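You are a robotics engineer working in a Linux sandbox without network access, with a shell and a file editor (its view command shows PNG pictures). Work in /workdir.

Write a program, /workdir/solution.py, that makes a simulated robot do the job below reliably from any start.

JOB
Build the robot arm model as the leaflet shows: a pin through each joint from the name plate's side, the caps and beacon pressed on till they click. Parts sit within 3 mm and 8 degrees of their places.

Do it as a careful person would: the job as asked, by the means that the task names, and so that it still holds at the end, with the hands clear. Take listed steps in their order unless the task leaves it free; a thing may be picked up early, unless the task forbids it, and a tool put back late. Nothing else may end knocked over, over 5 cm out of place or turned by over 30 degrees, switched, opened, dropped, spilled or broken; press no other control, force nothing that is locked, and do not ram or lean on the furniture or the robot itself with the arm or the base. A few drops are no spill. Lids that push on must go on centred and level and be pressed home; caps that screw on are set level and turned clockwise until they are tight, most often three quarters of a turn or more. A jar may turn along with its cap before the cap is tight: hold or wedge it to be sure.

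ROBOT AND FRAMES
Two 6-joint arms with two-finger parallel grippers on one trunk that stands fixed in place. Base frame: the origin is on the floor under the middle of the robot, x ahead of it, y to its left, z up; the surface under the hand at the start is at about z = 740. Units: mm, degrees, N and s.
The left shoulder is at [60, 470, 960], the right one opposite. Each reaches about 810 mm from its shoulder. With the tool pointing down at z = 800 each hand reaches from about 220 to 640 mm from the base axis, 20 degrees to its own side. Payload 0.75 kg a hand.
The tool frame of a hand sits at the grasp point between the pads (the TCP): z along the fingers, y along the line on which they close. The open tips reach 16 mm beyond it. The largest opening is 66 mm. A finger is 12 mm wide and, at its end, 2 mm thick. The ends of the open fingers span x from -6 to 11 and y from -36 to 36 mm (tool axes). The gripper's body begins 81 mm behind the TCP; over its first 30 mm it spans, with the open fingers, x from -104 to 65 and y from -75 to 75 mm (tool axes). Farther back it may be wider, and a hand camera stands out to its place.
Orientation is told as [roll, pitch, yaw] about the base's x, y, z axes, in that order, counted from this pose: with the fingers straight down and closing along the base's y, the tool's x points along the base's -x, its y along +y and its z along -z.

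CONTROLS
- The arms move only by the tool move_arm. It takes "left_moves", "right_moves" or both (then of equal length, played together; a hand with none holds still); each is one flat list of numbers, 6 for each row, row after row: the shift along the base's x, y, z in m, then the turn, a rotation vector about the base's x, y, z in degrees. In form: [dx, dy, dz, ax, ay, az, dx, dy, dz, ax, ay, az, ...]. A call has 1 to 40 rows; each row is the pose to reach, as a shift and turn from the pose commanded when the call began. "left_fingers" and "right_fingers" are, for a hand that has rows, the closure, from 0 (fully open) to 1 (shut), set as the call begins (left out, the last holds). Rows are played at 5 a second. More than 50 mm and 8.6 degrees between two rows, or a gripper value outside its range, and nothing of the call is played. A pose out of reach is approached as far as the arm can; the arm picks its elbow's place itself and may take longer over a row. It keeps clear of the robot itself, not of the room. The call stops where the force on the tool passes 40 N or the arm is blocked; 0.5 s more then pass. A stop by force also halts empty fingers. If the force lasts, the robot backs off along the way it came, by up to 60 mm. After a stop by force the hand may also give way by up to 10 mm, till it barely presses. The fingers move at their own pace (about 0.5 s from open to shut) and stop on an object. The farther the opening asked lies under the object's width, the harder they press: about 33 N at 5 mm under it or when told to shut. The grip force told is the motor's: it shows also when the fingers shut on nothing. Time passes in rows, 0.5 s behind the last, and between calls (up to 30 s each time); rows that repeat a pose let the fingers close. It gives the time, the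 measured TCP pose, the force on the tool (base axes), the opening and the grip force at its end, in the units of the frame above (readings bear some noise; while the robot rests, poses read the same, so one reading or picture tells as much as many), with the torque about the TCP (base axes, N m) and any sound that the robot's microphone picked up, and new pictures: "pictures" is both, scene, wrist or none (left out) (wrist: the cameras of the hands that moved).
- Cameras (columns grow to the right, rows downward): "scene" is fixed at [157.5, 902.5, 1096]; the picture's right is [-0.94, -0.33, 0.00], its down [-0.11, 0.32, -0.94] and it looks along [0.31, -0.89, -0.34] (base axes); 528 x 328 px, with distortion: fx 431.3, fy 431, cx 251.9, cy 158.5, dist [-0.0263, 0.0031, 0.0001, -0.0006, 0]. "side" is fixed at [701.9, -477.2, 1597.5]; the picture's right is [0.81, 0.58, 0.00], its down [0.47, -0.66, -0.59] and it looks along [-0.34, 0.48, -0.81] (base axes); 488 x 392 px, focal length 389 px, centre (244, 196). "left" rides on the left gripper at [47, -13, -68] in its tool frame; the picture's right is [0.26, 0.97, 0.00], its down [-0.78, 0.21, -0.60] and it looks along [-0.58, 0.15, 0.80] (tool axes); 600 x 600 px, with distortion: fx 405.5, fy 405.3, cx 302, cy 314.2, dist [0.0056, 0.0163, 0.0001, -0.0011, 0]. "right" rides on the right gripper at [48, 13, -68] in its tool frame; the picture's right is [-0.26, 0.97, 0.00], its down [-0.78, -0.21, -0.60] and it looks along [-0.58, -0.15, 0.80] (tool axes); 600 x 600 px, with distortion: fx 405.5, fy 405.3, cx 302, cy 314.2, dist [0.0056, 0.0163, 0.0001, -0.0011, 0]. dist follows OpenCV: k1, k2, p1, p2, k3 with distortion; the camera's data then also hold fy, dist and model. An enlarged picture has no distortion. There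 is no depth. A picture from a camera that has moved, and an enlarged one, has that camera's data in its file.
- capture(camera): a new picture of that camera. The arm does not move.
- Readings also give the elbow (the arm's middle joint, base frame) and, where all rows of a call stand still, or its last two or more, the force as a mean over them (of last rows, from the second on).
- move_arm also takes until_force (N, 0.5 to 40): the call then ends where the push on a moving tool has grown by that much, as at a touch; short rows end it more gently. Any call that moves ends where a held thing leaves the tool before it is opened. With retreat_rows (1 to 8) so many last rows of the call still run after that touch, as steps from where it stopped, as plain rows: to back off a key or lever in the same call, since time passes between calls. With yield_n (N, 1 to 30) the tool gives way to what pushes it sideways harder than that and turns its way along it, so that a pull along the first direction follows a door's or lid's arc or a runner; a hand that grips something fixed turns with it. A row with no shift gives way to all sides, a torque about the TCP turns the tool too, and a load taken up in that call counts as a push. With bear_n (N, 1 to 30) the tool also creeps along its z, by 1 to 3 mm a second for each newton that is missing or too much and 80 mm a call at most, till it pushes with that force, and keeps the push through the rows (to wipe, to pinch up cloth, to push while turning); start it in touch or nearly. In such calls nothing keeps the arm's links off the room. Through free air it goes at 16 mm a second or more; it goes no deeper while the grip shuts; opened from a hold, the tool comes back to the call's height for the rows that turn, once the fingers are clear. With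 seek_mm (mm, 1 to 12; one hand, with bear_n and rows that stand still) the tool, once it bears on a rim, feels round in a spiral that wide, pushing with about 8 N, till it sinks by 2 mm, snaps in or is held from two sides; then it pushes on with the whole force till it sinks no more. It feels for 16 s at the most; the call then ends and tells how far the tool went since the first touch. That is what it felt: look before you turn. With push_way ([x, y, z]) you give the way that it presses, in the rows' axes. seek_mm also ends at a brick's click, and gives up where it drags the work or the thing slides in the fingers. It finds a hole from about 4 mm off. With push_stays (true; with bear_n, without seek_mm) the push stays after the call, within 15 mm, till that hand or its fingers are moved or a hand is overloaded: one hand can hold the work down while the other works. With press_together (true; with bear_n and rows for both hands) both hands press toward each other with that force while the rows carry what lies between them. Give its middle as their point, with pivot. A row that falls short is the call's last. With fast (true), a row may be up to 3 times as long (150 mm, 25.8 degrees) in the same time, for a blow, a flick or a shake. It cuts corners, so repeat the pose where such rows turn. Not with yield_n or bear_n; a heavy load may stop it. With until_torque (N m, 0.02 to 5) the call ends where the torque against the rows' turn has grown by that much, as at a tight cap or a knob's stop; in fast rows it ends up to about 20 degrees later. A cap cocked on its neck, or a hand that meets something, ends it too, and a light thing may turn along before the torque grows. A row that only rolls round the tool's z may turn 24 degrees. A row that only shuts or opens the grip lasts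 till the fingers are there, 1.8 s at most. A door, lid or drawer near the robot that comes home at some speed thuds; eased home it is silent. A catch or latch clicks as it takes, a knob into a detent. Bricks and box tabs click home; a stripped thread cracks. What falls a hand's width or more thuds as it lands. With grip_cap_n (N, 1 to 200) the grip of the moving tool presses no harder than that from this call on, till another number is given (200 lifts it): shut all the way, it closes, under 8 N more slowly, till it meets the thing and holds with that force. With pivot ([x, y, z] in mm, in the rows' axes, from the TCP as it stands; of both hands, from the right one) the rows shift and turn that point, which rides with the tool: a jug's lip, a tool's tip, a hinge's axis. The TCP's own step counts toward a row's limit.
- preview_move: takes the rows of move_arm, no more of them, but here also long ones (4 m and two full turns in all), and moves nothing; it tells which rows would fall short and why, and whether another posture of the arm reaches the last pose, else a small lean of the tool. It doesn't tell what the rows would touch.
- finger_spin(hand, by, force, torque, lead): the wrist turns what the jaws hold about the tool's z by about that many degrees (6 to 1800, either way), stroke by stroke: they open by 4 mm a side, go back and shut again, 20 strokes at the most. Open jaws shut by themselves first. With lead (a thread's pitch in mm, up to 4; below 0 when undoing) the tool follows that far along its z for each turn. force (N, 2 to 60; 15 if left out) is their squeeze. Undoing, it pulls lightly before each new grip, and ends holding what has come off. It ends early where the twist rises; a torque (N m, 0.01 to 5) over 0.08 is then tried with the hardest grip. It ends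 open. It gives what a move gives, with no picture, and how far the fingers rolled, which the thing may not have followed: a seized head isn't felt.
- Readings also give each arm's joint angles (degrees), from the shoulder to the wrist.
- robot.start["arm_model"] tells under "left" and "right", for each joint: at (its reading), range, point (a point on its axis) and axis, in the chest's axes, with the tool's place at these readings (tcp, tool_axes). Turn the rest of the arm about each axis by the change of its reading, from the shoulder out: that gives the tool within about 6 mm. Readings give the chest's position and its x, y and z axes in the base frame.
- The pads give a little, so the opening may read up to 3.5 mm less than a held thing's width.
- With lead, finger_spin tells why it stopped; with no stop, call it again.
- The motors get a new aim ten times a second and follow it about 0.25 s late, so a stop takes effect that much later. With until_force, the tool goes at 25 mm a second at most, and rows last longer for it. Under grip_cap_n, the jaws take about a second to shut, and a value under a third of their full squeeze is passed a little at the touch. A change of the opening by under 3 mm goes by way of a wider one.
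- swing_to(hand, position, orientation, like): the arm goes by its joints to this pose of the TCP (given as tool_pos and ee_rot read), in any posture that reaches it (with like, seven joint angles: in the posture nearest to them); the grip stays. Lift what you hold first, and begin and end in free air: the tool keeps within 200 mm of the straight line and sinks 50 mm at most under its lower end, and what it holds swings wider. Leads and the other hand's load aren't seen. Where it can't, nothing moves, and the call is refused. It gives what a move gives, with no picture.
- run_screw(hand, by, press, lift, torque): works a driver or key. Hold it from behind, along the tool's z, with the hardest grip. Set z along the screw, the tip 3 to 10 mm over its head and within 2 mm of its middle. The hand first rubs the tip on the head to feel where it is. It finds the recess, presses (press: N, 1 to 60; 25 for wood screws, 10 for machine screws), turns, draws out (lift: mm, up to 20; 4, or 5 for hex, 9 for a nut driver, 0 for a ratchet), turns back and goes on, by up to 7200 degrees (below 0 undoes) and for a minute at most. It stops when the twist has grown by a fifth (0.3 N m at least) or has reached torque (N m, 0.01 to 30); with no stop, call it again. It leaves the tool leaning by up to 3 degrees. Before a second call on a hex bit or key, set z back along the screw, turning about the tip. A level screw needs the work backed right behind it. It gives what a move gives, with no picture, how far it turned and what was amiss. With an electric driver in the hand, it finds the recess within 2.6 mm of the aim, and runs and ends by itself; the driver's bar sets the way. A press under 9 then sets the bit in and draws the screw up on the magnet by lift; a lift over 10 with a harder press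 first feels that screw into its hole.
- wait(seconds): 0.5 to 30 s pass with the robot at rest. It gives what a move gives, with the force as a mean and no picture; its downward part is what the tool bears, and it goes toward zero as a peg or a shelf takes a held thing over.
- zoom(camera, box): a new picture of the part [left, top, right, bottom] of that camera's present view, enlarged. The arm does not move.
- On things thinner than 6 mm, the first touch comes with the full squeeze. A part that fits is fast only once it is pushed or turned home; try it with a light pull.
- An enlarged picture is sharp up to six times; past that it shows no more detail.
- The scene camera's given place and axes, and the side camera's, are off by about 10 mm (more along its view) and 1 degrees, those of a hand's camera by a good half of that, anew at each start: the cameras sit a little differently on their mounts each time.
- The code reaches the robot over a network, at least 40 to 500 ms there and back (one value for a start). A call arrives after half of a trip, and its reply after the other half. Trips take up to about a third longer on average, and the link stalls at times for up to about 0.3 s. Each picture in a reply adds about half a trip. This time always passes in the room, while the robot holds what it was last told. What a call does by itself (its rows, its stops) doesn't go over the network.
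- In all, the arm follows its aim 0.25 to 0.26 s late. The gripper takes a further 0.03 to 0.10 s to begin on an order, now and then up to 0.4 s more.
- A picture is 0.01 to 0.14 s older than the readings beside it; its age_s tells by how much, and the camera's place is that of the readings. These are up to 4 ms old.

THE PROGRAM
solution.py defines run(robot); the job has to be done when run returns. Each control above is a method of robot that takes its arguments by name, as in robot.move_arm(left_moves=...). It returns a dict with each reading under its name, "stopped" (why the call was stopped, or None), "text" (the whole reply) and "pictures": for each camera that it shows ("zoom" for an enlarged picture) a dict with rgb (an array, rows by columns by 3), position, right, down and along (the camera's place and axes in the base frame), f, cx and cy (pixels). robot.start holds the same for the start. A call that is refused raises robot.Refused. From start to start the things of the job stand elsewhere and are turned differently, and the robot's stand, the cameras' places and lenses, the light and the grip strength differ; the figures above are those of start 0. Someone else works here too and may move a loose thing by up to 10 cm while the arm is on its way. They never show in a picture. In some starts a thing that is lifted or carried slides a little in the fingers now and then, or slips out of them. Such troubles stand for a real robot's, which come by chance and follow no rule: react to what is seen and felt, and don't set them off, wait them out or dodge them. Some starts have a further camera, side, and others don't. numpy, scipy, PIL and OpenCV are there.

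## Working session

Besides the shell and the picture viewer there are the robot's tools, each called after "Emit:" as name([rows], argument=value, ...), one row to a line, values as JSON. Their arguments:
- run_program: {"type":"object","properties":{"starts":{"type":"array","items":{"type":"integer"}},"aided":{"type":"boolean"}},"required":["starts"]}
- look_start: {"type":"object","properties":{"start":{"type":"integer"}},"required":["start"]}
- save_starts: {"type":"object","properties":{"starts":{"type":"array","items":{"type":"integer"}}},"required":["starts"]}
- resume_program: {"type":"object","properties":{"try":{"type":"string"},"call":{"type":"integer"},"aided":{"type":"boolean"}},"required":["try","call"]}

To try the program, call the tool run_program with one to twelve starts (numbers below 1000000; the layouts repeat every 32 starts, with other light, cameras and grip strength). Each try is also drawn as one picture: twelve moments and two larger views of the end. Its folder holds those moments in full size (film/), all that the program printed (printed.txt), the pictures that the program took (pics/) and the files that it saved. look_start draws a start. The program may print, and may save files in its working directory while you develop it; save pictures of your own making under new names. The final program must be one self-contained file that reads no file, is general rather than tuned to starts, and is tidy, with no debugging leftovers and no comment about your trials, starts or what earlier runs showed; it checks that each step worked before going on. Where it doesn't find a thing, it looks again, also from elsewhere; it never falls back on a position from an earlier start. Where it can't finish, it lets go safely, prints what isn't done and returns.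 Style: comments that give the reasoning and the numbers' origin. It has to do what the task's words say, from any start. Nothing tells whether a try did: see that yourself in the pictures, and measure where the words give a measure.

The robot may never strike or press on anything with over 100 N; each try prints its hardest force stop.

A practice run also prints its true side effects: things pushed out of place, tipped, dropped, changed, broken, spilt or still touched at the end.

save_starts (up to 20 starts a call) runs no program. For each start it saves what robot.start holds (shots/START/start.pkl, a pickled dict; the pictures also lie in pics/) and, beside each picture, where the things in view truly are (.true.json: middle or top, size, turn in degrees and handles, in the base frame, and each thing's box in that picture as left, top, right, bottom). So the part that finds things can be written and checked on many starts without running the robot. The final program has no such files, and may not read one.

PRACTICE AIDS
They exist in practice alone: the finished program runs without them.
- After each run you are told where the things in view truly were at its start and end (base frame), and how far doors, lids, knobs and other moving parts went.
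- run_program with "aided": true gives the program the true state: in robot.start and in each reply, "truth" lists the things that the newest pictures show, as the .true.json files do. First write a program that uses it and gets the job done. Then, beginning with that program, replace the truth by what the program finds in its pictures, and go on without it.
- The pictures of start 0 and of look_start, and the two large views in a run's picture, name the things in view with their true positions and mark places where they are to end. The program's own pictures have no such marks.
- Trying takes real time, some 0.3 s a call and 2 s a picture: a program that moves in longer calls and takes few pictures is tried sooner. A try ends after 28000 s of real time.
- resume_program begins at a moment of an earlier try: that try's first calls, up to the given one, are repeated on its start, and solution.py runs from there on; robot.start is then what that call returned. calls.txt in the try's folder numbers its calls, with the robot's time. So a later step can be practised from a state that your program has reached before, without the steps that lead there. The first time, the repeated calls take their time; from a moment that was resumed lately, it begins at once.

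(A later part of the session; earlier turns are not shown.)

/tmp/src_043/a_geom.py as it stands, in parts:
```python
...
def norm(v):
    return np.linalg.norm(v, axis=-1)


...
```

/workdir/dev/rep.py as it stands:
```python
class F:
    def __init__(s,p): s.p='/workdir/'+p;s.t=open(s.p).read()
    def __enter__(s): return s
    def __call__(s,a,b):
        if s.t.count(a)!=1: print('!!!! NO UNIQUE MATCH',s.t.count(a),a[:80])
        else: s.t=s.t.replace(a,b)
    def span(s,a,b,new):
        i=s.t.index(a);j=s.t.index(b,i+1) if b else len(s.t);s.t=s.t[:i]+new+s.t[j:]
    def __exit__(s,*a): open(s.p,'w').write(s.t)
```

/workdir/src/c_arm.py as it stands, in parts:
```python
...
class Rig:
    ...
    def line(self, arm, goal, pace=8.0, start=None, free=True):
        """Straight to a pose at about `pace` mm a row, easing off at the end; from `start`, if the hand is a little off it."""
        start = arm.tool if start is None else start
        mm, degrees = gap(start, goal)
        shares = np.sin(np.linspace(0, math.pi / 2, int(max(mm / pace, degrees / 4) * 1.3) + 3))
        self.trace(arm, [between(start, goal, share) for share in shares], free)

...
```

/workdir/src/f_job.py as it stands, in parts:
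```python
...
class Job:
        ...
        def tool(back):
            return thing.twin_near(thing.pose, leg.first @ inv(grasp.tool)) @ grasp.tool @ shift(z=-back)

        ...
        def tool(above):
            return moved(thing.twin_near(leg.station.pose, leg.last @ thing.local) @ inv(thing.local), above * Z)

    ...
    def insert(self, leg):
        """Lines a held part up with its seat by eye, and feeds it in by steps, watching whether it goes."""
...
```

```bash
cd /workdir; awk '$1>=760 && $1<=815' runs/042_start83/log.txt | grep -vE "look|sits [^b]" | cut -c1-130; grep -E "heard" runs/042_start83/replies.txt | sed -E 's/ t: .*heard/ heard/'; echo; awk '$1>=644 && $1<=662' runs/043_start103/log.txt | cut -c1-130; echo;  awk '$1>=415 && $1<=433' runs/043_start98/log.txt | cut -c1-130
```

```text
763 1934s at [ 1.1  6.6 19.2] [ 5.2 -0.1  0. ] [-2.1 -4.7  2.6]
766 1938s stray beacon 42 [-1.1 -0.3 -0.6  0.4  2.9  0.2]
766 1938s at [-3.5 -1.6 17.8] [-5.1  0.6  0. ] [ 4.3 13.  -2.4]
769 1942s at [-1.7  0.7 14.4] [-0.   5.4  0. ] [0.6 2.6 0.8]
772 1946s at [ 0.1 -0.6 14.3] [-0.3 -0.4 -0. ] [ -4.2 -12.5   1.1]
775 1954s at [-1.3  0.2  0.5] [ 0.7 -0.3 -0. ] [ 2.5 12.9  7.8]
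776 1958s press 8 [-2.2  5.5 10.3] 1
777 1960s eased [-2.  -6.  -2.3]
782 1968s sits beacon [-0.  -0.2  2.9 -0.3 -9.6 -0. ]
782 1968s TROUBLE the beacon does not sit right
782 1968s CHECKPOINT name plate shaken cpu 259
782 1968s locate base
797 2012s sits beacon [ 0.1 -0.2  0.2  0.9 -5.4 -0. ]
797 2012s CHECKPOINT name plate cpu 264
797 2012s plan name plate [1.8] [('right', 60, 35, 35)]
803 2031s grip name plate [ 1.1  0.2 -0.6  0.1 -0.3  0.1] 58.9
808 2046s at [-1.3 -0.8 17.7] [ 0.8 -0.   0.5] [-0.2 -1.7  2.5]
811 2050s at [ 0.5 -0.3 12.7] [ 0.2 -0.1  0.1] [0.9 1.5 1.7]
814 2058s at [-0.4 -0.   0.4] [0.2 0.2 0.3] [-1.7 -3.3  3.1]
315 move_arm {'right_moves': 4, 'right_fingers': 1.0} heard: snap
426 move_arm {'left_moves': 4, 'left_fingers': 1.0} heard: snap
597 move_arm {'right_moves': 4, 'right_fingers': 1.0} heard: snap
776 move_arm {'right_moves': 7} heard: snap
777 move_arm {'right_moves': 7} heard: pop

644 1332s    look l *outfin:80
644 1332s CHECKPOINT outer finger cpu 177
644 1332s plan outer finger [4.8] [('right', 24, 27, 64)]
647 1343s    look r *outfin:67
649 1346s    look r *outfin:2
649 1346s TROUBLE the outer finger is not where it was
649 1346s CHECKPOINT outer finger shaken cpu 179
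650 1349s CHECKPOINT outer finger cpu 179
650 1349s locate outer finger
652 1352s    look r outfin:1
655 1360s    look l fintra:64 outfin:1
655 1360s found outer finger [341. 236. 745.] [-1.  -0.   0.1]
655 1360s CHECKPOINT outer finger cpu 180
655 1360s plan outer finger [inf, 10.7, 6.8] [('left', 14, 3, 51), ('right', 24, 50, 6)]
657 1376s    look l *outfin:84
659 1378s    look l *outfin:81
662 1384s grip outer finger [-0.7  2.2 -0.1 -0.4 -0.3  0.5] 12.8

417 830s    look r wripin:53 *cou:60
419 832s    look r *cou:11
419 832s TROUBLE the counterweight is not where it was
419 832s CHECKPOINT counterweight shaken cpu 95
420 835s CHECKPOINT counterweight cpu 95
420 835s locate counterweight
422 838s    look r pintra:63 wripin:48 wricap:85 cou:2
424 842s    look r wripin:58 wricap:81 cou:1
424 842s found counterweight [ 484. -144.  747.] [ 0. -0.  1.]
424 842s CHECKPOINT counterweight cpu 96
424 842s plan counterweight [1.7] [('right', 20, 25, 26)]
426 846s    look r *cou:57
426 846s stray counterweight 37 [  3.   -1.9   4.7  -5.9 -11.7  -0.2]
426 846s TROUBLE the counterweight is not where it was
426 846s CHECKPOINT counterweight shaken cpu 97
427 847s CHECKPOINT counterweight cpu 97
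427 847s locate counterweight
429 850s    look r pintra:57 wripin:63 wricap:87 cou:93
431 854s    look r pintra:64 wripin:57 cub:77 cou:48
431 854s CHECKPOINT counterweight cpu 98
431 854s plan counterweight [1.5] [('right', 20, 15, 26)]
433 858s    look r wricap:79 *cou:88
```

```bash
cd /workdir; for d in runs/03[69]_* runs/04[23]_*; do grep -q DONE $d/log.txt && echo -n "${d#runs/} $(grep -c 'heard:.*\(snap\|click\)' $d/replies.txt)/$(grep -c 'heard:' $d/replies.txt) "; done; echo; grep -h -B1 "eased" runs/047_*/log.txt | cut -c1-60 | paste - - - | head -12; grep -hE "pressed beacon|poke beacon" runs/03[6-9]_*/log.txt runs/04*/log.txt | head
```

```text
036_start11 4/4 036_start12 4/4 036_start13 4/4 036_start14 4/4 036_start15 4/4 036_start16 4/4 036_start17 4/4 036_start18 4/4 036_start19 3/3 036_start20 4/4 036_start21 0/0 036_start22 4/4 039_start23 3/3 039_start24 4/4 039_start25 4/4 039_start26 0/0 039_start27 4/4 039_start28 4/4 039_start29 4/4 039_start30 2/2 039_start31 0/0 039_start35 5/6 039_start36 4/4 039_start51 4/4 042_start65 4/4 042_start68 4/4 042_start69 4/4 042_start72 4/4 042_start74 4/4 042_start83 4/5 042_start85 4/4 042_start87 4/4 042_start90 3/3 042_start91 4/4 042_start94 4/4 042_start95 4/4 043_start102 4/4 043_start103 4/4 043_start105 3/3 043_start107 0/0 043_start108 4/4 043_start109 4/4 043_start110 4/4 043_start111 1/3 043_start112 2/2 043_start96 4/4 043_start98 4/4 043_start99 4/4 
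675 1524s press 8 [ -3.7 -12.6   8.3] 1	676 1526s eased [ 0.3 -2.8 -7.2]	--
627 1430s press 8 [-1.9 -7.9  9.6] 1	628 1432s eased [ 0.4 -0.9 -5.3]	--
709 1587s press 8 [-3.9 -6.8  7.4] 1	710 1589s eased [ 5.3 13.9 -7. ]	--
699 1649s press 8 [-3.8  8.2 10.2] 1	700 1651s eased [ 0.8  1.3 -5.6]	--
774 1685s press 8 [ -5.  -10.4   5.6] 1	775 1687s eased [-1.1 -6.  -6.1]	--
676 1424s press 8 [ -4.1 -11.2   7.8] 1	677 1426s eased [ 0.1 -2.1 -7.2]	--
667 1666s press 8 [-6.2  8.7 12.8] 1	668 1668s eased [ 0.5  1.3 -7.5]	--
693 1722s press 8 [-1.3  0.1  5.8] 1	694 1724s eased [-0.1 -1.1 -5.6]	--
679 1570s press 8 [-5.1 -8.4  8.1] 1	680 1572s eased [ 2.3  5.6 -6.8]	--
669 1379s press 8 [ -3.7 -10.6   6.7] 1	670 1381s eased [ 2.8  3.9 -5.9]	--
635 1329s press 8 [-5.2 -8.2  6.7] 1	636 1330s eased [-0.1 -0.9 -6.9]	--
727 1594s press 8 [ -5.5 -13.2   8.6] 1	728 1596s eased [ 0.8 -2.  -6.1]	
661 1327s poke beacon 0.1 30.4
667 1338s pressed beacon 0
689 1396s poke beacon 0.4 59.4
695 1407s pressed beacon 0
701 1417s poke beacon 0.0 59.6
707 1428s pressed beacon 0
713 1438s poke beacon 0.0 59.6
719 1450s pressed beacon 0
725 1460s poke beacon 0.2 58.9
731 1471s pressed beacon 0
```

```bash
cd /workdir; cat > /tmp/e6.py <<'E'
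import sys; sys.path.insert(0,'/workdir/dev')
from rep import F
with F('src/c_arm.py') as r:
    r('''        self.clicks = 0
''','''        self.clicks = 0
        self.pops = []   # where the two hands were whenever something was heard to come off
''')
    r('''        self.clicks += any(word in reply["text"].partition("heard:")[2][:80] for word in ("snap", "click"))
''','''        sounds = reply["text"].partition("heard:")[2][:80]
        self.clicks += "snap" in sounds or "click" in sounds
        if "pop" in sounds:
            self.pops.append([arm.tool[:3, 3] for arm in self.arms])
''')
    r('''    def grip(self, arm, width):''','''    def relax(self, arm):
        """Takes the push off a hand without drawing it back: each joint's command goes to the middle of its friction."""
        arm.way = np.zeros(6)
        self.grip(arm, None)

    def grip(self, arm, width):''')
with F('src/f_job.py') as r:
    r("        self.rig.line(arm, arm.tool, 3, aim, free=False)\n","        self.rig.relax(arm)\n")
    r("Pushes till a click is heard, which takes some 17 N.","Pushes till a click is heard, with 28 N at most.")
    r("        end = 1.5 if part in (*kit.pins, *kit.caps, kit.beacon) else 0.5\n","        end = 3 if part is kit.beacon else 1.5 if part in kit.pins + kit.caps else 0.5   # the rest is pressed, or falls\n")
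    r("min(end + 4, part.depth - 2))","min(end + 4, part.depth - 2.5))")
    r('''        while self.undone or not inspected:
''','''        while self.undone or self.rig.pops or not inspected:
            if self.rig.pops:
                hands = self.rig.pops.pop()
                fast = [t for t in (*self.kit.caps, self.kit.beacon) if t.parent is t.mate]
                self.unclicked.update(sorted(fast, key=lambda t: norm(t.middle - hands).min())[:1])
''')
E
python /tmp/e6.py; dev/go 14 1500
```

```text
2501 lines
```

Emit:
run_program(starts=[160,161,162,163,164,165,166,167,168,170,179,189])

```text
start 160: the program ran to its end; ended at 1354 s after 663 calls; force stops 0; side effects: none; picture: runs/048_start160/film.png
truly, at the start (base frame, mm): model base middle [472.0, -49.0, 760.0], turned -89.0 degrees; pale green base ring middle [361.0, 131.0, 745.0], turned -95.0 degrees; green shoulder middle [666.0, 269.0, 769.0], turned -6.0 degrees; model motor middle [617.0, -207.0, 754.0], turned 30.0 degrees; cream upper arm middle [406.0, 433.0, 747.0], turned 121.0 degrees; green forearm middle [254.0, 65.0, 761.0], turned 72.0 degrees; steel counterweight middle [341.0, -299.0, 747.0], turned 76.0 degrees; cream gripper head middle [636.0, 95.0, 753.0], turned -38.0 degrees; orange finger middle [485.0, 138.0, 774.0], turned -90.0 degrees; orange finger middle [538.0, 138.0, 774.0], turned -90.0 degrees; black joint pin middle [450.0, -213.0, 757.0], turned -90.0 degrees; black joint pin middle [450.0, -261.0, 757.0], turned -90.0 degrees; black joint pin middle [450.0, -309.0, 757.0], turned -90.0 degrees; yellow cube middle [618.0, -49.0, 751.0], turned 34.0 degrees; green name plate middle [475.0, -363.0, 761.0], turned 0.0 degrees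; blue pin cap middle [507.0, -213.0, 757.0], turned -90.0 degrees
truly, at the end (base frame, mm): model base middle [379.0, -21.0, 760.0], turned -102.0 degrees; pale green base ring middle [394.0, 11.0, 759.0], turned -177.0 degrees; green shoulder middle [397.0, 25.0, 793.0], turned -102.0 degrees; model motor middle [403.0, 51.0, 795.0], turned 129.0 degrees; cream upper arm middle [396.0, 19.0, 850.0], turned 78.0 degrees; green forearm middle [393.0, 4.0, 895.0], turned -102.0 degrees; steel counterweight middle [404.0, 63.0, 921.0], turned 49.0 degrees; cream gripper head middle [376.0, -80.0, 889.0], turned -102.0 degrees; orange finger middle [375.0, -87.0, 882.0], turned -102.0 degrees; orange finger middle [370.0, -108.0, 880.0], turned -102.0 degrees; black joint pin middle [379.0, -57.0, 887.0], turned -102.0 degrees; black joint pin middle [397.0, 28.0, 896.0], turned -102.0 degrees; black joint pin middle [393.0, 11.0, 803.0], turned -102.0 degrees; yellow cube middle [371.0, -95.0, 765.0], turned -12.0 degrees; green name plate middle [336.0, -40.0, 769.0], turned -102.0 degrees; blue pin cap middle [400.0, -61.0, 887.0], turned -102.0 degrees

start 161: the program ran to its end; ended at 1662 s after 695 calls; force stops 0; side effects: none; picture: runs/048_start161/film.png
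truly, at the start (base frame, mm): model base middle [331.0, -27.0, 760.0], turned 57.0 degrees; pale green base ring middle [267.0, 161.0, 745.0], turned 71.0 degrees; green shoulder middle [493.0, -9.0, 769.0], turned 179.0 degrees; model motor middle [539.0, -343.0, 754.0], turned 82.0 degrees; cream upper arm middle [421.0, 286.0, 753.0], turned -109.0 degrees; green forearm middle [614.0, 206.0, 761.0], turned -86.0 degrees; steel counterweight middle [621.0, 57.0, 747.0], turned 124.0 degrees; cream gripper head middle [426.0, 438.0, 753.0], turned 127.0 degrees; orange finger middle [465.0, 144.0, 774.0], turned -91.0 degrees; orange finger middle [518.0, 143.0, 774.0], turned -91.0 degrees; black joint pin middle [384.0, -211.0, 757.0], turned -88.0 degrees; black joint pin middle [386.0, -259.0, 757.0], turned -88.0 degrees; black joint pin middle [388.0, -307.0, 757.0], turned -88.0 degrees; yellow cube middle [544.0, -118.0, 751.0], turned 131.0 degrees; green name plate middle [415.0, -360.0, 761.0], turned 2.0 degrees; blue pin cap middle [441.0, -208.0, 757.0], turned -88.0 degrees
truly, at the end (base frame, mm): model base middle [376.0, -19.0, 760.0], turned -101.0 degrees; pale green base ring middle [391.0, 14.0, 759.0], turned 165.0 degrees; green shoulder middle [393.0, 28.0, 793.0], turned -100.0 degrees; model motor middle [398.0, 54.0, 795.0], turned -28.0 degrees; cream upper arm middle [392.0, 23.0, 850.0], turned 80.0 degrees; green forearm middle [390.0, 7.0, 895.0], turned -100.0 degrees; steel counterweight middle [400.0, 67.0, 921.0], turned 36.0 degrees; cream gripper head middle [376.0, -78.0, 889.0], turned -100.0 degrees; orange finger middle [375.0, -84.0, 882.0], turned -100.0 degrees; orange finger middle [371.0, -106.0, 880.0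], turned -99.0 degrees; black joint pin middle [378.0, -55.0, 887.0], turned -100.0 degrees; black joint pin middle [393.0, 32.0, 896.0], turned -100.0 degrees; black joint pin middle [389.0, 14.0, 803.0], turned -100.0 degrees; yellow cube middle [370.0, -93.0, 765.0], turned -101.0 degrees; green name plate middle [334.0, -38.0, 769.0], turned 79.0 degrees; blue pin cap middle [399.0, -58.0, 887.0], turned -100.0 degrees

start 162: the program ran to its end; ended at 1551 s after 767 calls; force stops 0; side effects: none; picture: runs/048_start162/film.png
truly, at the start (base frame, mm): model base middle [408.0, -3.0, 760.0], turned -5.0 degrees; pale green base ring middle [724.0, 297.0, 745.0], turned -91.0 degrees; green shoulder middle [635.0, 218.0, 769.0], turned -60.0 degrees; model motor middle [540.0, 107.0, 754.0], turned 116.0 degrees; cream upper arm middle [603.0, 26.0, 747.0], turned -145.0 degrees; green forearm middle [436.0, 274.0, 767.0], turned 167.0 degrees; steel counterweight middle [555.0, -82.0, 747.0], turned 132.0 degrees; cream gripper head middle [374.0, 218.0, 755.0], turned 22.0 degrees; orange finger middle [473.0, 189.0, 774.0], turned -72.0 degrees; orange finger middle [523.0, 206.0, 774.0], turned -72.0 degrees; black joint pin middle [547.0, -241.0, 757.0], turned -124.0 degrees; black joint pin middle [519.0, -281.0, 757.0], turned -124.0 degrees; black joint pin middle [492.0, -321.0, 757.0], turned -124.0 degrees; yellow cube middle [330.0, -306.0, 751.0], turned 51.0 degrees; green name plate middle [482.0, -379.0, 761.0], turned -34.0 degrees; blue pin cap middle [593.0, -273.0, 757.0], turned -124.0 degrees
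truly, at the end (base frame, mm): model base middle [371.0, -5.0, 760.0], turned -100.0 degrees; pale green base ring middle [384.0, 27.0, 759.0], turned -156.0 degrees; green shoulder middle [387.0, 41.0, 793.0], turned -99.0 degrees; model motor middle [391.0, 67.0, 795.0], turned -107.0 degrees; cream upper arm middle [386.0, 36.0, 850.0], turned 81.0 degrees; green forearm middle [384.0, 21.0, 895.0], turned -99.0 degrees; steel counterweight middle [393.0, 80.0, 921.0], turned 141.0 degrees; cream gripper head middle [370.0, -64.0, 889.0], turned -99.0 degrees; orange finger middle [369.0, -71.0, 882.0], turned -99.0 degrees; orange finger middle [366.0, -93.0, 880.0], turned -99.0 degrees; black joint pin middle [372.0, -41.0, 887.0], turned -99.0 degrees; black joint pin middle [386.0, 45.0, 896.0], turned -99.0 degrees; black joint pin middle [383.0, 28.0, 803.0], turned -99.0 degrees; yellow cube middle [365.0, -80.0, 765.0], turned 80.0 degrees; green name plate middle [328.0, -26.0, 769.0], turned -100.0 degrees; blue pin cap middle [393.0, -45.0, 887.0], turned -99.0 degrees

start 163: the program ran to its end; ended at 1575 s after 739 calls; force stops 0; side effects: none; picture: runs/048_start163/film.png
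truly, at the start (base frame, mm): model base middle [483.0, -8.0, 760.0], turned -179.0 degrees; pale green base ring middle [342.0, 154.0, 745.0], turned -86.0 degrees; green shoulder middle [550.0, -187.0, 769.0], turned -3.0 degrees; model motor middle [451.0, 100.0, 754.0], turned -126.0 degrees; cream upper arm middle [617.0, 70.0, 747.0], turned -101.0 degrees; green forearm middle [739.0, 285.0, 761.0], turned 156.0 degrees; steel counterweight middle [633.0, -100.0, 747.0], turned 2.0 degrees; cream gripper head middle [342.0, 266.0, 753.0], turned 172.0 degrees; orange finger middle [502.0, 161.0, 774.0], turned -88.0 degrees; orange finger middle [555.0, 162.0, 774.0], turned -88.0 degrees; black joint pin middle [322.0, -211.0, 757.0], turned -62.0 degrees; black joint pin middle [345.0, -253.0, 757.0], turned -62.0 degrees; black joint pin middle [367.0, -296.0, 757.0], turned -62.0 degrees; yellow cube middle [526.0, -388.0, 751.0], turned 99.0 degrees; green name plate middle [414.0, -332.0, 761.0], turned 28.0 degrees; blue pin cap middle [372.0, -184.0, 757.0], turned -62.0 degrees
truly, at the end (base frame, mm): model base middle [370.0, 0.0, 760.0], turned -101.0 degrees; pale green base ring middle [385.0, 33.0, 759.0], turned -30.0 degrees; green shoulder middle [388.0, 47.0, 793.0], turned -100.0 degrees; model motor middle [392.0, 73.0, 795.0], turned 117.0 degrees; cream upper arm middle [387.0, 42.0, 850.0], turned 80.0 degrees; green forearm middle [384.0, 26.0, 895.0], turned -100.0 degrees; steel counterweight middle [395.0, 85.0, 921.0], turned 53.0 degrees; cream gripper head middle [369.0, -58.0, 889.0], turned -100.0 degrees; orange finger middle [368.0, -65.0, 882.0], turned -100.0 degrees; orange finger middle [364.0, -86.0, 880.0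], turned -100.0 degrees; black joint pin middle [372.0, -35.0, 887.0], turned -100.0 degrees; black joint pin middle [387.0, 51.0, 896.0], turned -100.0 degrees; black joint pin middle [384.0, 33.0, 803.0], turned -100.0 degrees; yellow cube middle [364.0, -74.0, 765.0], turned 79.0 degrees; green name plate middle [328.0, -19.0, 769.0], turned 79.0 degrees; blue pin cap middle [392.0, -39.0, 887.0], turned -100.0 degrees

start 164: the program ran to its end; ended at 1618 s after 710 calls; force stops 0; side effects: none; picture: runs/048_start164/film.png
truly, at the start (base frame, mm): model base middle [520.0, -59.0, 760.0], turned -11.0 degrees; pale green base ring middle [712.0, 288.0, 745.0], turned 171.0 degrees; green shoulder middle [649.0, 122.0, 769.0], turned 108.0 degrees; model motor middle [657.0, -99.0, 754.0], turned 163.0 degrees; cream upper arm middle [306.0, 45.0, 747.0], turned -78.0 degrees; green forearm middle [518.0, 373.0, 763.0], turned -127.0 degrees; steel counterweight middle [739.0, -249.0, 747.0], turned 43.0 degrees; cream gripper head middle [389.0, 169.0, 753.0], turned -70.0 degrees; orange finger middle [485.0, 138.0, 774.0], turned -90.0 degrees; orange finger middle [538.0, 138.0, 774.0], turned -90.0 degrees; black joint pin middle [465.0, -233.0, 757.0], turned -93.0 degrees; black joint pin middle [463.0, -280.0, 757.0], turned -93.0 degrees; black joint pin middle [460.0, -328.0, 757.0], turned -93.0 degrees; yellow cube middle [547.0, 65.0, 751.0], turned -108.0 degrees; green name plate middle [482.0, -384.0, 761.0], turned -3.0 degrees; blue pin cap middle [521.0, -235.0, 757.0], turned -93.0 degrees
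truly, at the end (base frame, mm): model base middle [374.0, -14.0, 760.0], turned -99.0 degrees; pale green base ring middle [388.0, 19.0, 759.0], turned 106.0 degrees; green shoulder middle [390.0, 33.0, 793.0], turned -99.0 degrees; model motor middle [395.0, 59.0, 795.0], turned -146.0 degrees; cream upper arm middle [390.0, 27.0, 850.0], turned -99.0 degrees; green forearm middle [387.0, 12.0, 895.0], turned -99.0 degrees; steel counterweight middle [397.0, 71.0, 921.0], turned 127.0 degrees; cream gripper head middle [374.0, -73.0, 889.0], turned -99.0 degrees; orange finger middle [373.0, -79.0, 882.0], turned -99.0 degrees; orange finger middle [369.0, -101.0, 880.0], turned -99.0 degrees; black joint pin middle [376.0, -50.0, 887.0], turned -99.0 degrees; black joint pin middle [390.0, 36.0, 896.0], turned -99.0 degrees; black joint pin middle [387.0, 19.0, 803.0], turned -99.0 degrees; yellow cube middle [371.0, -89.0, 765.0], turned 171.0 degrees; green name plate middle [332.0, -34.0, 769.0], turned 81.0 degrees; blue pin cap middle [396.0, -53.0, 887.0], turned -99.0 degrees

start 165: the program ran to its end; ended at 1832 s after 763 calls; force stops 0; side effects: none; picture: runs/048_start165/film.png
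truly, at the start (base frame, mm): model base middle [473.0, -26.0, 760.0], turned -93.0 degrees; pale green base ring middle [630.0, 279.0, 745.0], turned 20.0 degrees; green shoulder middle [351.0, 57.0, 769.0], turned 46.0 degrees; model motor middle [317.0, -337.0, 754.0], turned 0.0 degrees; cream upper arm middle [604.0, 21.0, 747.0], turned 164.0 degrees; green forearm middle [382.0, 292.0, 761.0], turned -77.0 degrees; steel counterweight middle [559.0, -133.0, 747.0], turned -76.0 degrees; cream gripper head middle [613.0, 296.0, 753.0], turned 121.0 degrees; orange finger middle [482.0, 155.0, 774.0], turned -93.0 degrees; orange finger middle [535.0, 153.0, 774.0], turned -93.0 degrees; black joint pin middle [523.0, -210.0, 757.0], turned -102.0 degrees; black joint pin middle [513.0, -257.0, 757.0], turned -102.0 degrees; black joint pin middle [504.0, -304.0, 757.0], turned -102.0 degrees; yellow cube middle [658.0, -178.0, 751.0], turned 114.0 degrees; green name plate middle [517.0, -362.0, 761.0], turned -12.0 degrees; blue pin cap middle [579.0, -221.0, 757.0], turned -102.0 degrees
truly, at the end (base frame, mm): model base middle [388.0, -14.0, 760.0], turned -102.0 degrees; pale green base ring middle [404.0, 19.0, 759.0], turned -142.0 degrees; green shoulder middle [406.0, 33.0, 793.0], turned -101.0 degrees; model motor middle [411.0, 59.0, 795.0], turned -42.0 degrees; cream upper arm middle [405.0, 27.0, 850.0], turned -101.0 degrees; green forearm middle [402.0, 12.0, 895.0], turned -101.0 degrees; steel counterweight middle [413.0, 71.0, 921.0], turned -7.0 degrees; cream gripper head middle [386.0, -73.0, 889.0], turned -101.0 degrees; orange finger middle [386.0, -79.0, 882.0], turned -101.0 degrees; orange finger middle [381.0, -101.0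, 880.0], turned -101.0 degrees; black joint pin middle [390.0, -50.0, 887.0], turned -101.0 degrees; black joint pin middle [406.0, 36.0, 896.0], turned -101.0 degrees; black joint pin middle [402.0, 19.0, 803.0], turned -101.0 degrees; yellow cube middle [381.0, -88.0, 765.0], turned -103.0 degrees; green name plate middle [346.0, -32.0, 769.0], turned 79.0 degrees; blue pin cap middle [410.0, -53.0, 887.0], turned -101.0 degrees

start 166: the program ran to its end; ended at 1566 s after 681 calls; force stops 0; side effects: none; picture: runs/048_start166/film.png
truly, at the start (base frame, mm): model base middle [373.0, -72.0, 760.0], turned 30.0 degrees; pale green base ring middle [687.0, 157.0, 745.0], turned 115.0 degrees; green shoulder middle [632.0, 50.0, 769.0], turned -131.0 degrees; model motor middle [569.0, -253.0, 754.0], turned 160.0 degrees; cream upper arm middle [393.0, 203.0, 753.0], turned 161.0 degrees; green forearm middle [452.0, 340.0, 765.0], turned 84.0 degrees; steel counterweight middle [743.0, -373.0, 747.0], turned -97.0 degrees; cream gripper head middle [606.0, 230.0, 753.0], turned -68.0 degrees; orange finger middle [444.0, 106.0, 774.0], turned -101.0 degrees; orange finger middle [496.0, 96.0, 774.0], turned -101.0 degrees; black joint pin middle [345.0, -325.0, 757.0], turned -57.0 degrees; black joint pin middle [371.0, -365.0, 757.0], turned -57.0 degrees; black joint pin middle [398.0, -406.0, 757.0], turned -57.0 degrees; yellow cube middle [559.0, -164.0, 751.0], turned 168.0 degrees; green name plate middle [448.0, -437.0, 761.0], turned 33.0 degrees; blue pin cap middle [392.0, -294.0, 757.0], turned -57.0 degrees
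truly, at the end (base frame, mm): model base middle [377.0, -33.0, 760.0], turned -99.0 degrees; pale green base ring middle [391.0, 0.0, 759.0], turned 39.0 degrees; green shoulder middle [393.0, 14.0, 793.0], turned -99.0 degrees; model motor middle [397.0, 40.0, 795.0], turned 97.0 degrees; cream upper arm middle [392.0, 9.0, 850.0], turned -99.0 degrees; green forearm middle [390.0, -6.0, 895.0], turned -99.0 degrees; steel counterweight middle [400.0, 52.0, 921.0], turned -27.0 degrees; cream gripper head middle [376.0, -92.0, 889.0], turned -99.0 degrees; orange finger middle [375.0, -98.0, 882.0], turned -99.0 degrees; orange finger middle [371.0, -120.0, 880.0], turned -99.0 degrees; black joint pin middle [378.0, -69.0, 887.0], turned -99.0 degrees; black joint pin middle [393.0, 18.0, 896.0], turned -99.0 degrees; black joint pin middle [389.0, 0.0, 803.0], turned -99.0 degrees; yellow cube middle [373.0, -107.0, 765.0], turned 81.0 degrees; green name plate middle [336.0, -53.0, 769.0], turned 81.0 degrees; blue pin cap middle [398.0, -72.0, 887.0], turned -99.0 degrees

start 167: the program ran to its end; ended at 1605 s after 726 calls; force stops 0; side effects: none; picture: runs/048_start167/film.png
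truly, at the start (base frame, mm): model base middle [505.0, -45.0, 760.0], turned -92.0 degrees; pale green base ring middle [643.0, 236.0, 745.0], turned -105.0 degrees; green shoulder middle [641.0, 101.0, 769.0], turned 139.0 degrees; model motor middle [414.0, -40.0, 754.0], turned 156.0 degrees; cream upper arm middle [496.0, 108.0, 751.0], turned -104.0 degrees; green forearm middle [652.0, 339.0, 761.0], turned 15.0 degrees; steel counterweight middle [647.0, -122.0, 747.0], turned 152.0 degrees; cream gripper head middle [327.0, 85.0, 753.0], turned -150.0 degrees; orange finger middle [478.0, 147.0, 774.0], turned -89.0 degrees; orange finger middle [531.0, 148.0, 774.0], turned -89.0 degrees; black joint pin middle [525.0, -215.0, 757.0], turned -83.0 degrees; black joint pin middle [531.0, -263.0, 757.0], turned -83.0 degrees; black joint pin middle [536.0, -311.0, 757.0], turned -83.0 degrees; yellow cube middle [270.0, -261.0, 751.0], turned -85.0 degrees; green name plate middle [567.0, -362.0, 761.0], turned 7.0 degrees; blue pin cap middle [582.0, -209.0, 757.0], turned -83.0 degrees
truly, at the end (base frame, mm): model base middle [384.0, -31.0, 760.0], turned -101.0 degrees; pale green base ring middle [398.0, 2.0, 759.0], turned 154.0 degrees; green shoulder middle [402.0, 15.0, 793.0], turned -101.0 degrees; model motor middle [407.0, 41.0, 795.0], turned -16.0 degrees; cream upper arm middle [401.0, 10.0, 850.0], turned -101.0 degrees; green forearm middle [398.0, -5.0, 895.0], turned -101.0 degrees; steel counterweight middle [409.0, 53.0, 921.0], turned -141.0 degrees; cream gripper head middle [382.0, -90.0, 889.0], turned -101.0 degrees; orange finger middle [381.0, -97.0, 882.0], turned -101.0 degrees; orange finger middle [377.0, -118.0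, 880.0], turned 79.0 degrees; black joint pin middle [386.0, -67.0, 887.0], turned -101.0 degrees; black joint pin middle [402.0, 19.0, 896.0], turned -101.0 degrees; black joint pin middle [398.0, 2.0, 803.0], turned -101.0 degrees; yellow cube middle [377.0, -105.0, 765.0], turned -11.0 degrees; green name plate middle [342.0, -50.0, 769.0], turned 79.0 degrees; blue pin cap middle [406.0, -71.0, 887.0], turned -101.0 degrees

start 168: the program ran to its end; ended at 1638 s after 729 calls; force stops 0; side effects: none; picture: runs/048_start168/film.png
truly, at the start (base frame, mm): model base middle [521.0, -8.0, 760.0], turned 177.0 degrees; pale green base ring middle [325.0, 355.0, 745.0], turned 35.0 degrees; green shoulder middle [324.0, 81.0, 769.0], turned 90.0 degrees; model motor middle [509.0, -335.0, 754.0], turned -33.0 degrees; cream upper arm middle [282.0, 226.0, 747.0], turned -172.0 degrees; green forearm middle [704.0, 288.0, 761.0], turned 63.0 degrees; steel counterweight middle [559.0, -209.0, 747.0], turned -119.0 degrees; cream gripper head middle [649.0, 172.0, 753.0], turned 94.0 degrees; orange finger middle [483.0, 152.0, 774.0], turned -89.0 degrees; orange finger middle [536.0, 152.0, 774.0], turned -89.0 degrees; black joint pin middle [306.0, -251.0, 757.0], turned -61.0 degrees; black joint pin middle [329.0, -293.0, 757.0], turned -61.0 degrees; black joint pin middle [352.0, -335.0, 757.0], turned -61.0 degrees; yellow cube middle [539.0, -414.0, 751.0], turned 122.0 degrees; green name plate middle [400.0, -370.0, 761.0], turned 29.0 degrees; blue pin cap middle [355.0, -224.0, 757.0], turned -61.0 degrees
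truly, at the end (base frame, mm): model base middle [395.0, -20.0, 760.0], turned -104.0 degrees; pale green base ring middle [410.0, 12.0, 759.0], turned -175.0 degrees; green shoulder middle [414.0, 26.0, 793.0], turned -103.0 degrees; model motor middle [420.0, 51.0, 795.0], turned -176.0 degrees; cream upper arm middle [413.0, 20.0, 850.0], turned -103.0 degrees; green forearm middle [410.0, 5.0, 895.0], turned -103.0 degrees; steel counterweight middle [424.0, 63.0, 921.0], turned -117.0 degrees; cream gripper head middle [390.0, -79.0, 889.0], turned -103.0 degrees; orange finger middle [389.0, -85.0, 882.0], turned -103.0 degrees; orange finger middle [384.0, -107.0, 880.0], turned 77.0 degrees; black joint pin middle [394.0, -56.0, 887.0], turned -103.0 degrees; black joint pin middle [414.0, 29.0, 896.0], turned -103.0 degrees; black joint pin middle [410.0, 12.0, 803.0], turned -103.0 degrees; yellow cube middle [384.0, -94.0, 765.0], turned 166.0 degrees; green name plate middle [351.0, -36.0, 769.0], turned 76.0 degrees; blue pin cap middle [414.0, -61.0, 887.0], turned -103.0 degrees

start 170: the program ran to its end; ended at 1736 s after 797 calls; force stops 0; side effects: none; picture: runs/048_start170/film.png
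truly, at the start (base frame, mm): model base middle [419.0, -38.0, 760.0], turned 158.0 degrees; pale green base ring middle [364.0, 279.0, 745.0], turned -59.0 degrees; green shoulder middle [655.0, 96.0, 769.0], turned 78.0 degrees; model motor middle [584.0, -18.0, 754.0], turned -13.0 degrees; cream upper arm middle [457.0, 127.0, 753.0], turned 20.0 degrees; green forearm middle [666.0, 355.0, 761.0], turned 99.0 degrees; steel counterweight middle [704.0, -301.0, 747.0], turned 162.0 degrees; cream gripper head middle [656.0, 235.0, 753.0], turned -16.0 degrees; orange finger middle [514.0, 148.0, 774.0], turned -90.0 degrees; orange finger middle [567.0, 148.0, 774.0], turned -90.0 degrees; black joint pin middle [546.0, -208.0, 757.0], turned -117.0 degrees; black joint pin middle [524.0, -251.0, 757.0], turned -117.0 degrees; black joint pin middle [502.0, -294.0, 757.0], turned -117.0 degrees; yellow cube middle [341.0, -234.0, 751.0], turned -61.0 degrees; green name plate middle [499.0, -353.0, 761.0], turned -27.0 degrees; blue pin cap middle [596.0, -234.0, 757.0], turned -117.0 degrees
truly, at the end (base frame, mm): model base middle [372.0, -13.0, 760.0], turned -102.0 degrees; pale green base ring middle [388.0, 19.0, 759.0], turned 174.0 degrees; green shoulder middle [390.0, 33.0, 793.0], turned -101.0 degrees; model motor middle [395.0, 59.0, 795.0], turned 30.0 degrees; cream upper arm middle [389.0, 28.0, 850.0], turned 79.0 degrees; green forearm middle [386.0, 12.0, 895.0], turned -101.0 degrees; steel counterweight middle [398.0, 71.0, 921.0], turned -136.0 degrees; cream gripper head middle [370.0, -72.0, 889.0], turned -101.0 degrees; orange finger middle [368.0, -79.0, 882.0], turned -101.0 degrees; orange finger middle [364.0, -100.0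, 880.0], turned -101.0 degrees; black joint pin middle [373.0, -49.0, 887.0], turned -101.0 degrees; black joint pin middle [390.0, 37.0, 896.0], turned -101.0 degrees; black joint pin middle [386.0, 19.0, 803.0], turned -101.0 degrees; yellow cube middle [364.0, -88.0, 765.0], turned -102.0 degrees; green name plate middle [329.0, -32.0, 769.0], turned -102.0 degrees; blue pin cap middle [393.0, -53.0, 887.0], turned -101.0 degrees

start 179: the program ran to its end; ended at 1766 s after 748 calls; force stops 0; side effects: none; picture: runs/048_start179/film.png
truly, at the start (base frame, mm): model base middle [435.0, -41.0, 760.0], turned -6.0 degrees; pale green base ring middle [640.0, 189.0, 745.0], turned -122.0 degrees; green shoulder middle [595.0, -189.0, 769.0], turned 91.0 degrees; model motor middle [717.0, -367.0, 754.0], turned -149.0 degrees; cream upper arm middle [652.0, 303.0, 747.0], turned -47.0 degrees; green forearm middle [401.0, 363.0, 761.0], turned 4.0 degrees; steel counterweight middle [674.0, -509.0, 747.0], turned -95.0 degrees; cream gripper head middle [711.0, 167.0, 753.0], turned 22.0 degrees; orange finger middle [471.0, 75.0, 774.0], turned -90.0 degrees; orange finger middle [524.0, 75.0, 774.0], turned -90.0 degrees; black joint pin middle [416.0, -198.0, 757.0], turned -97.0 degrees; black joint pin middle [410.0, -246.0, 757.0], turned -97.0 degrees; black joint pin middle [404.0, -293.0, 757.0], turned -97.0 degrees; yellow cube middle [668.0, -145.0, 751.0], turned 175.0 degrees; green name plate middle [421.0, -350.0, 761.0], turned -7.0 degrees; blue pin cap middle [472.0, -205.0, 757.0], turned -97.0 degrees
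truly, at the end (base frame, mm): model base middle [370.0, -47.0, 760.0], turned -111.0 degrees; pale green base ring middle [389.0, -17.0, 759.0], turned 157.0 degrees; green shoulder middle [394.0, -4.0, 793.0], turned -109.0 degrees; model motor middle [403.0, 22.0, 795.0], turned -88.0 degrees; cream upper arm middle [393.0, -9.0, 850.0], turned 71.0 degrees; green forearm middle [388.0, -23.0, 895.0], turned -109.0 degrees; steel counterweight middle [408.0, 34.0, 921.0], turned 38.0 degrees; cream gripper head middle [359.0, -105.0, 889.0], turned -109.0 degrees; orange finger middle [357.0, -111.0, 882.0], turned -109.0 degrees; orange finger middle [350.0, -131.0, 880.0], turned 72.0 degrees; black joint pin middle [366.0, -82.0, 887.0], turned -109.0 degrees; black joint pin middle [395.0, 0.0, 896.0], turned -110.0 degrees; black joint pin middle [388.0, -16.0, 803.0], turned -109.0 degrees; yellow cube middle [351.0, -119.0, 765.0], turned 69.0 degrees; green name plate middle [325.0, -59.0, 769.0], turned 70.0 degrees; blue pin cap middle [385.0, -89.0, 887.0], turned -109.0 degrees

start 189: the program ran to its end; ended at 1563 s after 709 calls; force stops 0; side effects: none; picture: runs/048_start189/film.png
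truly, at the start (base frame, mm): model base middle [482.0, -8.0, 760.0], turned -88.0 degrees; pale green base ring middle [410.0, 416.0, 745.0], turned -32.0 degrees; green shoulder middle [664.0, 204.0, 769.0], turned 100.0 degrees; model motor middle [649.0, -424.0, 754.0], turned 177.0 degrees; cream upper arm middle [513.0, 263.0, 753.0], turned 60.0 degrees; green forearm middle [294.0, 61.0, 761.0], turned 123.0 degrees; steel counterweight middle [615.0, -90.0, 747.0], turned -28.0 degrees; cream gripper head middle [579.0, -2.0, 753.0], turned -131.0 degrees; orange finger middle [485.0, 138.0, 774.0], turned -90.0 degrees; orange finger middle [538.0, 138.0, 774.0], turned -90.0 degrees; black joint pin middle [443.0, -253.0, 757.0], turned -85.0 degrees; black joint pin middle [447.0, -301.0, 757.0], turned -85.0 degrees; black joint pin middle [451.0, -349.0, 757.0], turned -85.0 degrees; yellow cube middle [383.0, -122.0, 751.0], turned 26.0 degrees; green name plate middle [480.0, -400.0, 761.0], turned 5.0 degrees; blue pin cap middle [500.0, -248.0, 757.0], turned -85.0 degrees
truly, at the end (base frame, mm): model base middle [408.0, -15.0, 760.0], turned -107.0 degrees; pale green base ring middle [426.0, 16.0, 759.0], turned 41.0 degrees; green shoulder middle [429.0, 30.0, 793.0], turned -106.0 degrees; model motor middle [437.0, 55.0, 795.0], turned -39.0 degrees; cream upper arm middle [428.0, 24.0, 850.0], turned 74.0 degrees; green forearm middle [424.0, 9.0, 895.0], turned -106.0 degrees; steel counterweight middle [441.0, 67.0, 921.0], turned -9.0 degrees; cream gripper head middle [401.0, -74.0, 889.0], turned -106.0 degrees; orange finger middle [400.0, -80.0, 882.0], turned -107.0 degrees; orange finger middle [393.0, -101.0, 880.0],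 turned 75.0 degrees; black joint pin middle [407.0, -51.0, 887.0], turned -106.0 degrees; black joint pin middle [430.0, 33.0, 896.0], turned -106.0 degrees; black joint pin middle [425.0, 16.0, 803.0], turned -106.0 degrees; yellow cube middle [395.0, -88.0, 765.0], turned -17.0 degrees; green name plate middle [364.0, -30.0, 769.0], turned 74.0 degrees; blue pin cap middle [426.0, -57.0, 887.0], turned -106.0 degrees
```

```bash
cd /workdir; cat >> dev/sm <<'E'
for d in $(ls -dv /workdir/runs/$1*); do echo -n "${d##*t} $(grep -c 'heard:.*\(snap\|click\)' $d/replies.txt)/$(grep -c 'heard:' $d/replies.txt) "; done; echo
E
dev/sm 048;  grep -h -B1 "eased" runs/048_*/log.txt | cut -c1-60 | paste - - - | head -12
```

```text
== 048_start160 650 1317s CHECKPOINT base cpu 175 1

== 048_start161 682 1620s CHECKPOINT base cpu 188 1
216 STUCK;226 STUCK;
== 048_start162 754 1515s CHECKPOINT base cpu 214 1
40 aside beacon right 0.0;638 STUCK;647 STUCK;656 STUCK;674 STUCK;683 STUCK;686 beacon does not go into its seat;715 STUCK;
== 048_start163 726 1533s CHECKPOINT base cpu 224 1
636 STUCK;648 STUCK;666 STUCK;685 beacon does not sit right;
== 048_start164 697 1578s CHECKPOINT base cpu 215 1
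40 aside upper arm left 0.0;
== 048_start165 750 1791s CHECKPOINT base cpu 196 1
40 aside shoulder left 0.0;43 shoulder is not where it was;90 aside gripper head left 0.0;544 fingers shut to 0 mm on the wrist cap;687 STUCK;696 STUCK;736 STUCK;
== 048_start166 668 1525s CHECKPOINT base cpu 181 1

== 048_start167 713 1566s CHECKPOINT base cpu 200 1
40 aside motor right 0.0;
== 048_start168 716 1600s CHECKPOINT base cpu 204 1
115 STUCK;702 STUCK;
== 048_start170 784 1698s CHECKPOINT base cpu 197 1
129 aside shoulder left 12;455 counterweight is not where it was;516 right arm was stopped: stopped in row 10 (right hand): the held th;736 STUCK;745 STUCK;
== 048_start179 735 1726s CHECKPOINT base cpu 251 1
109 aside cube right 12;462 aside gripper head left 12;
== 048_start189 696 1525s CHECKPOINT base cpu 188 1
40 aside cube right 0.0;
160 4/4 161 4/4 162 4/4 163 4/4 164 4/4 165 4/4 166 4/4 167 4/4 168 4/4 170 4/4 179 4/4 189 4/4 
622 1254s press 8 [-1.9 -3.9  2.6] 1	623 1255s eased [2.3 9.6 0.2]	--
650 1548s press 8 [ -4.3 -10.4   6.4] 1	651 1550s eased [ -3.2 -13.8  -3.4]	--
725 1451s press 8 [ -2.7 -11.3   7.6] 1	726 1453s eased [-0.5 -2.6 -2.7]	--
679 1420s press 8 [-2.5 -7.5  6.3] 1	680 1422s eased [-1.4 -4.8 -3.7]	--
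668 1513s press 8 [ -4.9 -13.9   7.5] 1	669 1514s eased [ -2.9 -14.1  -2.4]	--
709 1696s press 8 [-4.1 -9.5  5.1] 1	710 1698s eased [-1.2 -5.8 -1.9]	--
632 1448s press 8 [ -6.8 -13.5   7.5] 1	633 1449s eased [-0.1  8.6 -0.1]	--
684 1504s press 8 [-2.7 -1.8  7.5] 1	685 1506s eased [1.6 7.7 0.5]	--
678 1522s press 6 [ -4.5 -14.1  10.7] 1	679 1524s eased [ 1.4  4.3 -2. ]	--
755 1631s press 8 [-4.5 -9.2  7.7] 1	756 1632s eased [-1.7 -4.6 -1.2]	--
706 1658s press 8 [ -5.6 -11.    7.1] 1	707 1659s eased [-0.6 -7.6 -1.1]	--
666 1458s press 5 [ -5.6 -13.4  15.7] 1	667 1460s eased [-1.1 -4.6 -2.2]	
```

```bash
cd /workdir; ls; wc -l src/*.py; cat dev/build.py; cat dev/go; cat dev/sm; ls runs | tail -30
```

```text
dev
pics
runs
shots
solution.py
src
start0
   240 src/a_geom.py
   242 src/b_parts.py
   257 src/c_arm.py
   490 src/d_see.py
   534 src/e_plan.py
   659 src/f_job.py
  2422 total
"""usage: build.py [extra.py ...]  -> concatenates src/*.py (+ extras) into solution.py"""
import glob,re,sys,os
os.chdir('/workdir')
out=''
for f in sorted(glob.glob('src/*.py'))+sys.argv[1:]:
    s=open(f).read();s=re.sub(r'^from [a-z]_\w+ import \*\n','',s,flags=re.M);out+=('\n\n' if out else '')+s.strip('\n')+'\n'
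open('solution.py','w').write(out);compile(out,'solution.py','exec');print(len(out.split('\n')),'lines')
#!/bin/bash
# go maxshake maxcalls [run:n ...] : build for resuming (calls counted from there); with no run, from scratch
cd /workdir
A=$1; B=$2; shift 2; R="["
for x in "$@"; do R="$R\"$(ls -d /workdir/runs/${x%:*} | head -1)/ck/${x#*:}.pkl\","; done
sed -i "s#^RESUME.*#RESUME = $R]; MAXSHAKE = $A; MAXCALL = $B#" dev/s1.py; python dev/build.py dev/wrap.py dev/s1.py
python dev/lint.py | grep -v "attr?\|__getattr__"
#!/bin/bash
# sm run : one block of setbacks per start
for d in $(ls -dv /workdir/runs/$1*); do echo "== ${d##*/} $(grep CHECKPOINT $d/log.txt | tail -2 | head -1 | cut -c1-60) $(grep -c DONE $d/log.txt)"; grep -E "TROUBLE|UNSEAT|Error|STUCK| aside|Trouble:" $d/log.txt | sed -E 's/ [0-9]+s / /; s/TROUBLE (the )?//' | cut -c1-70 | head -${2:-14} | tr '\n' ';'; echo; done
for d in $(ls -dv /workdir/runs/$1*); do echo -n "${d##*t} $(grep -c 'heard:.*\(snap\|click\)' $d/replies.txt)/$(grep -c 'heard:' $d/replies.txt) "; done; echo
043_start96
043_start98
043_start99
044_start107
045_start111
046_start112
047_start137
047_start139
047_start140
047_start143
047_start144
047_start145
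047_start146
047_start148
047_start150
047_start152
047_start153
047_start156
048_start160
048_start161
048_start162
048_start163
048_start164
048_start165
048_start166
048_start167
048_start168
048_start170
048_start179
048_start189
```

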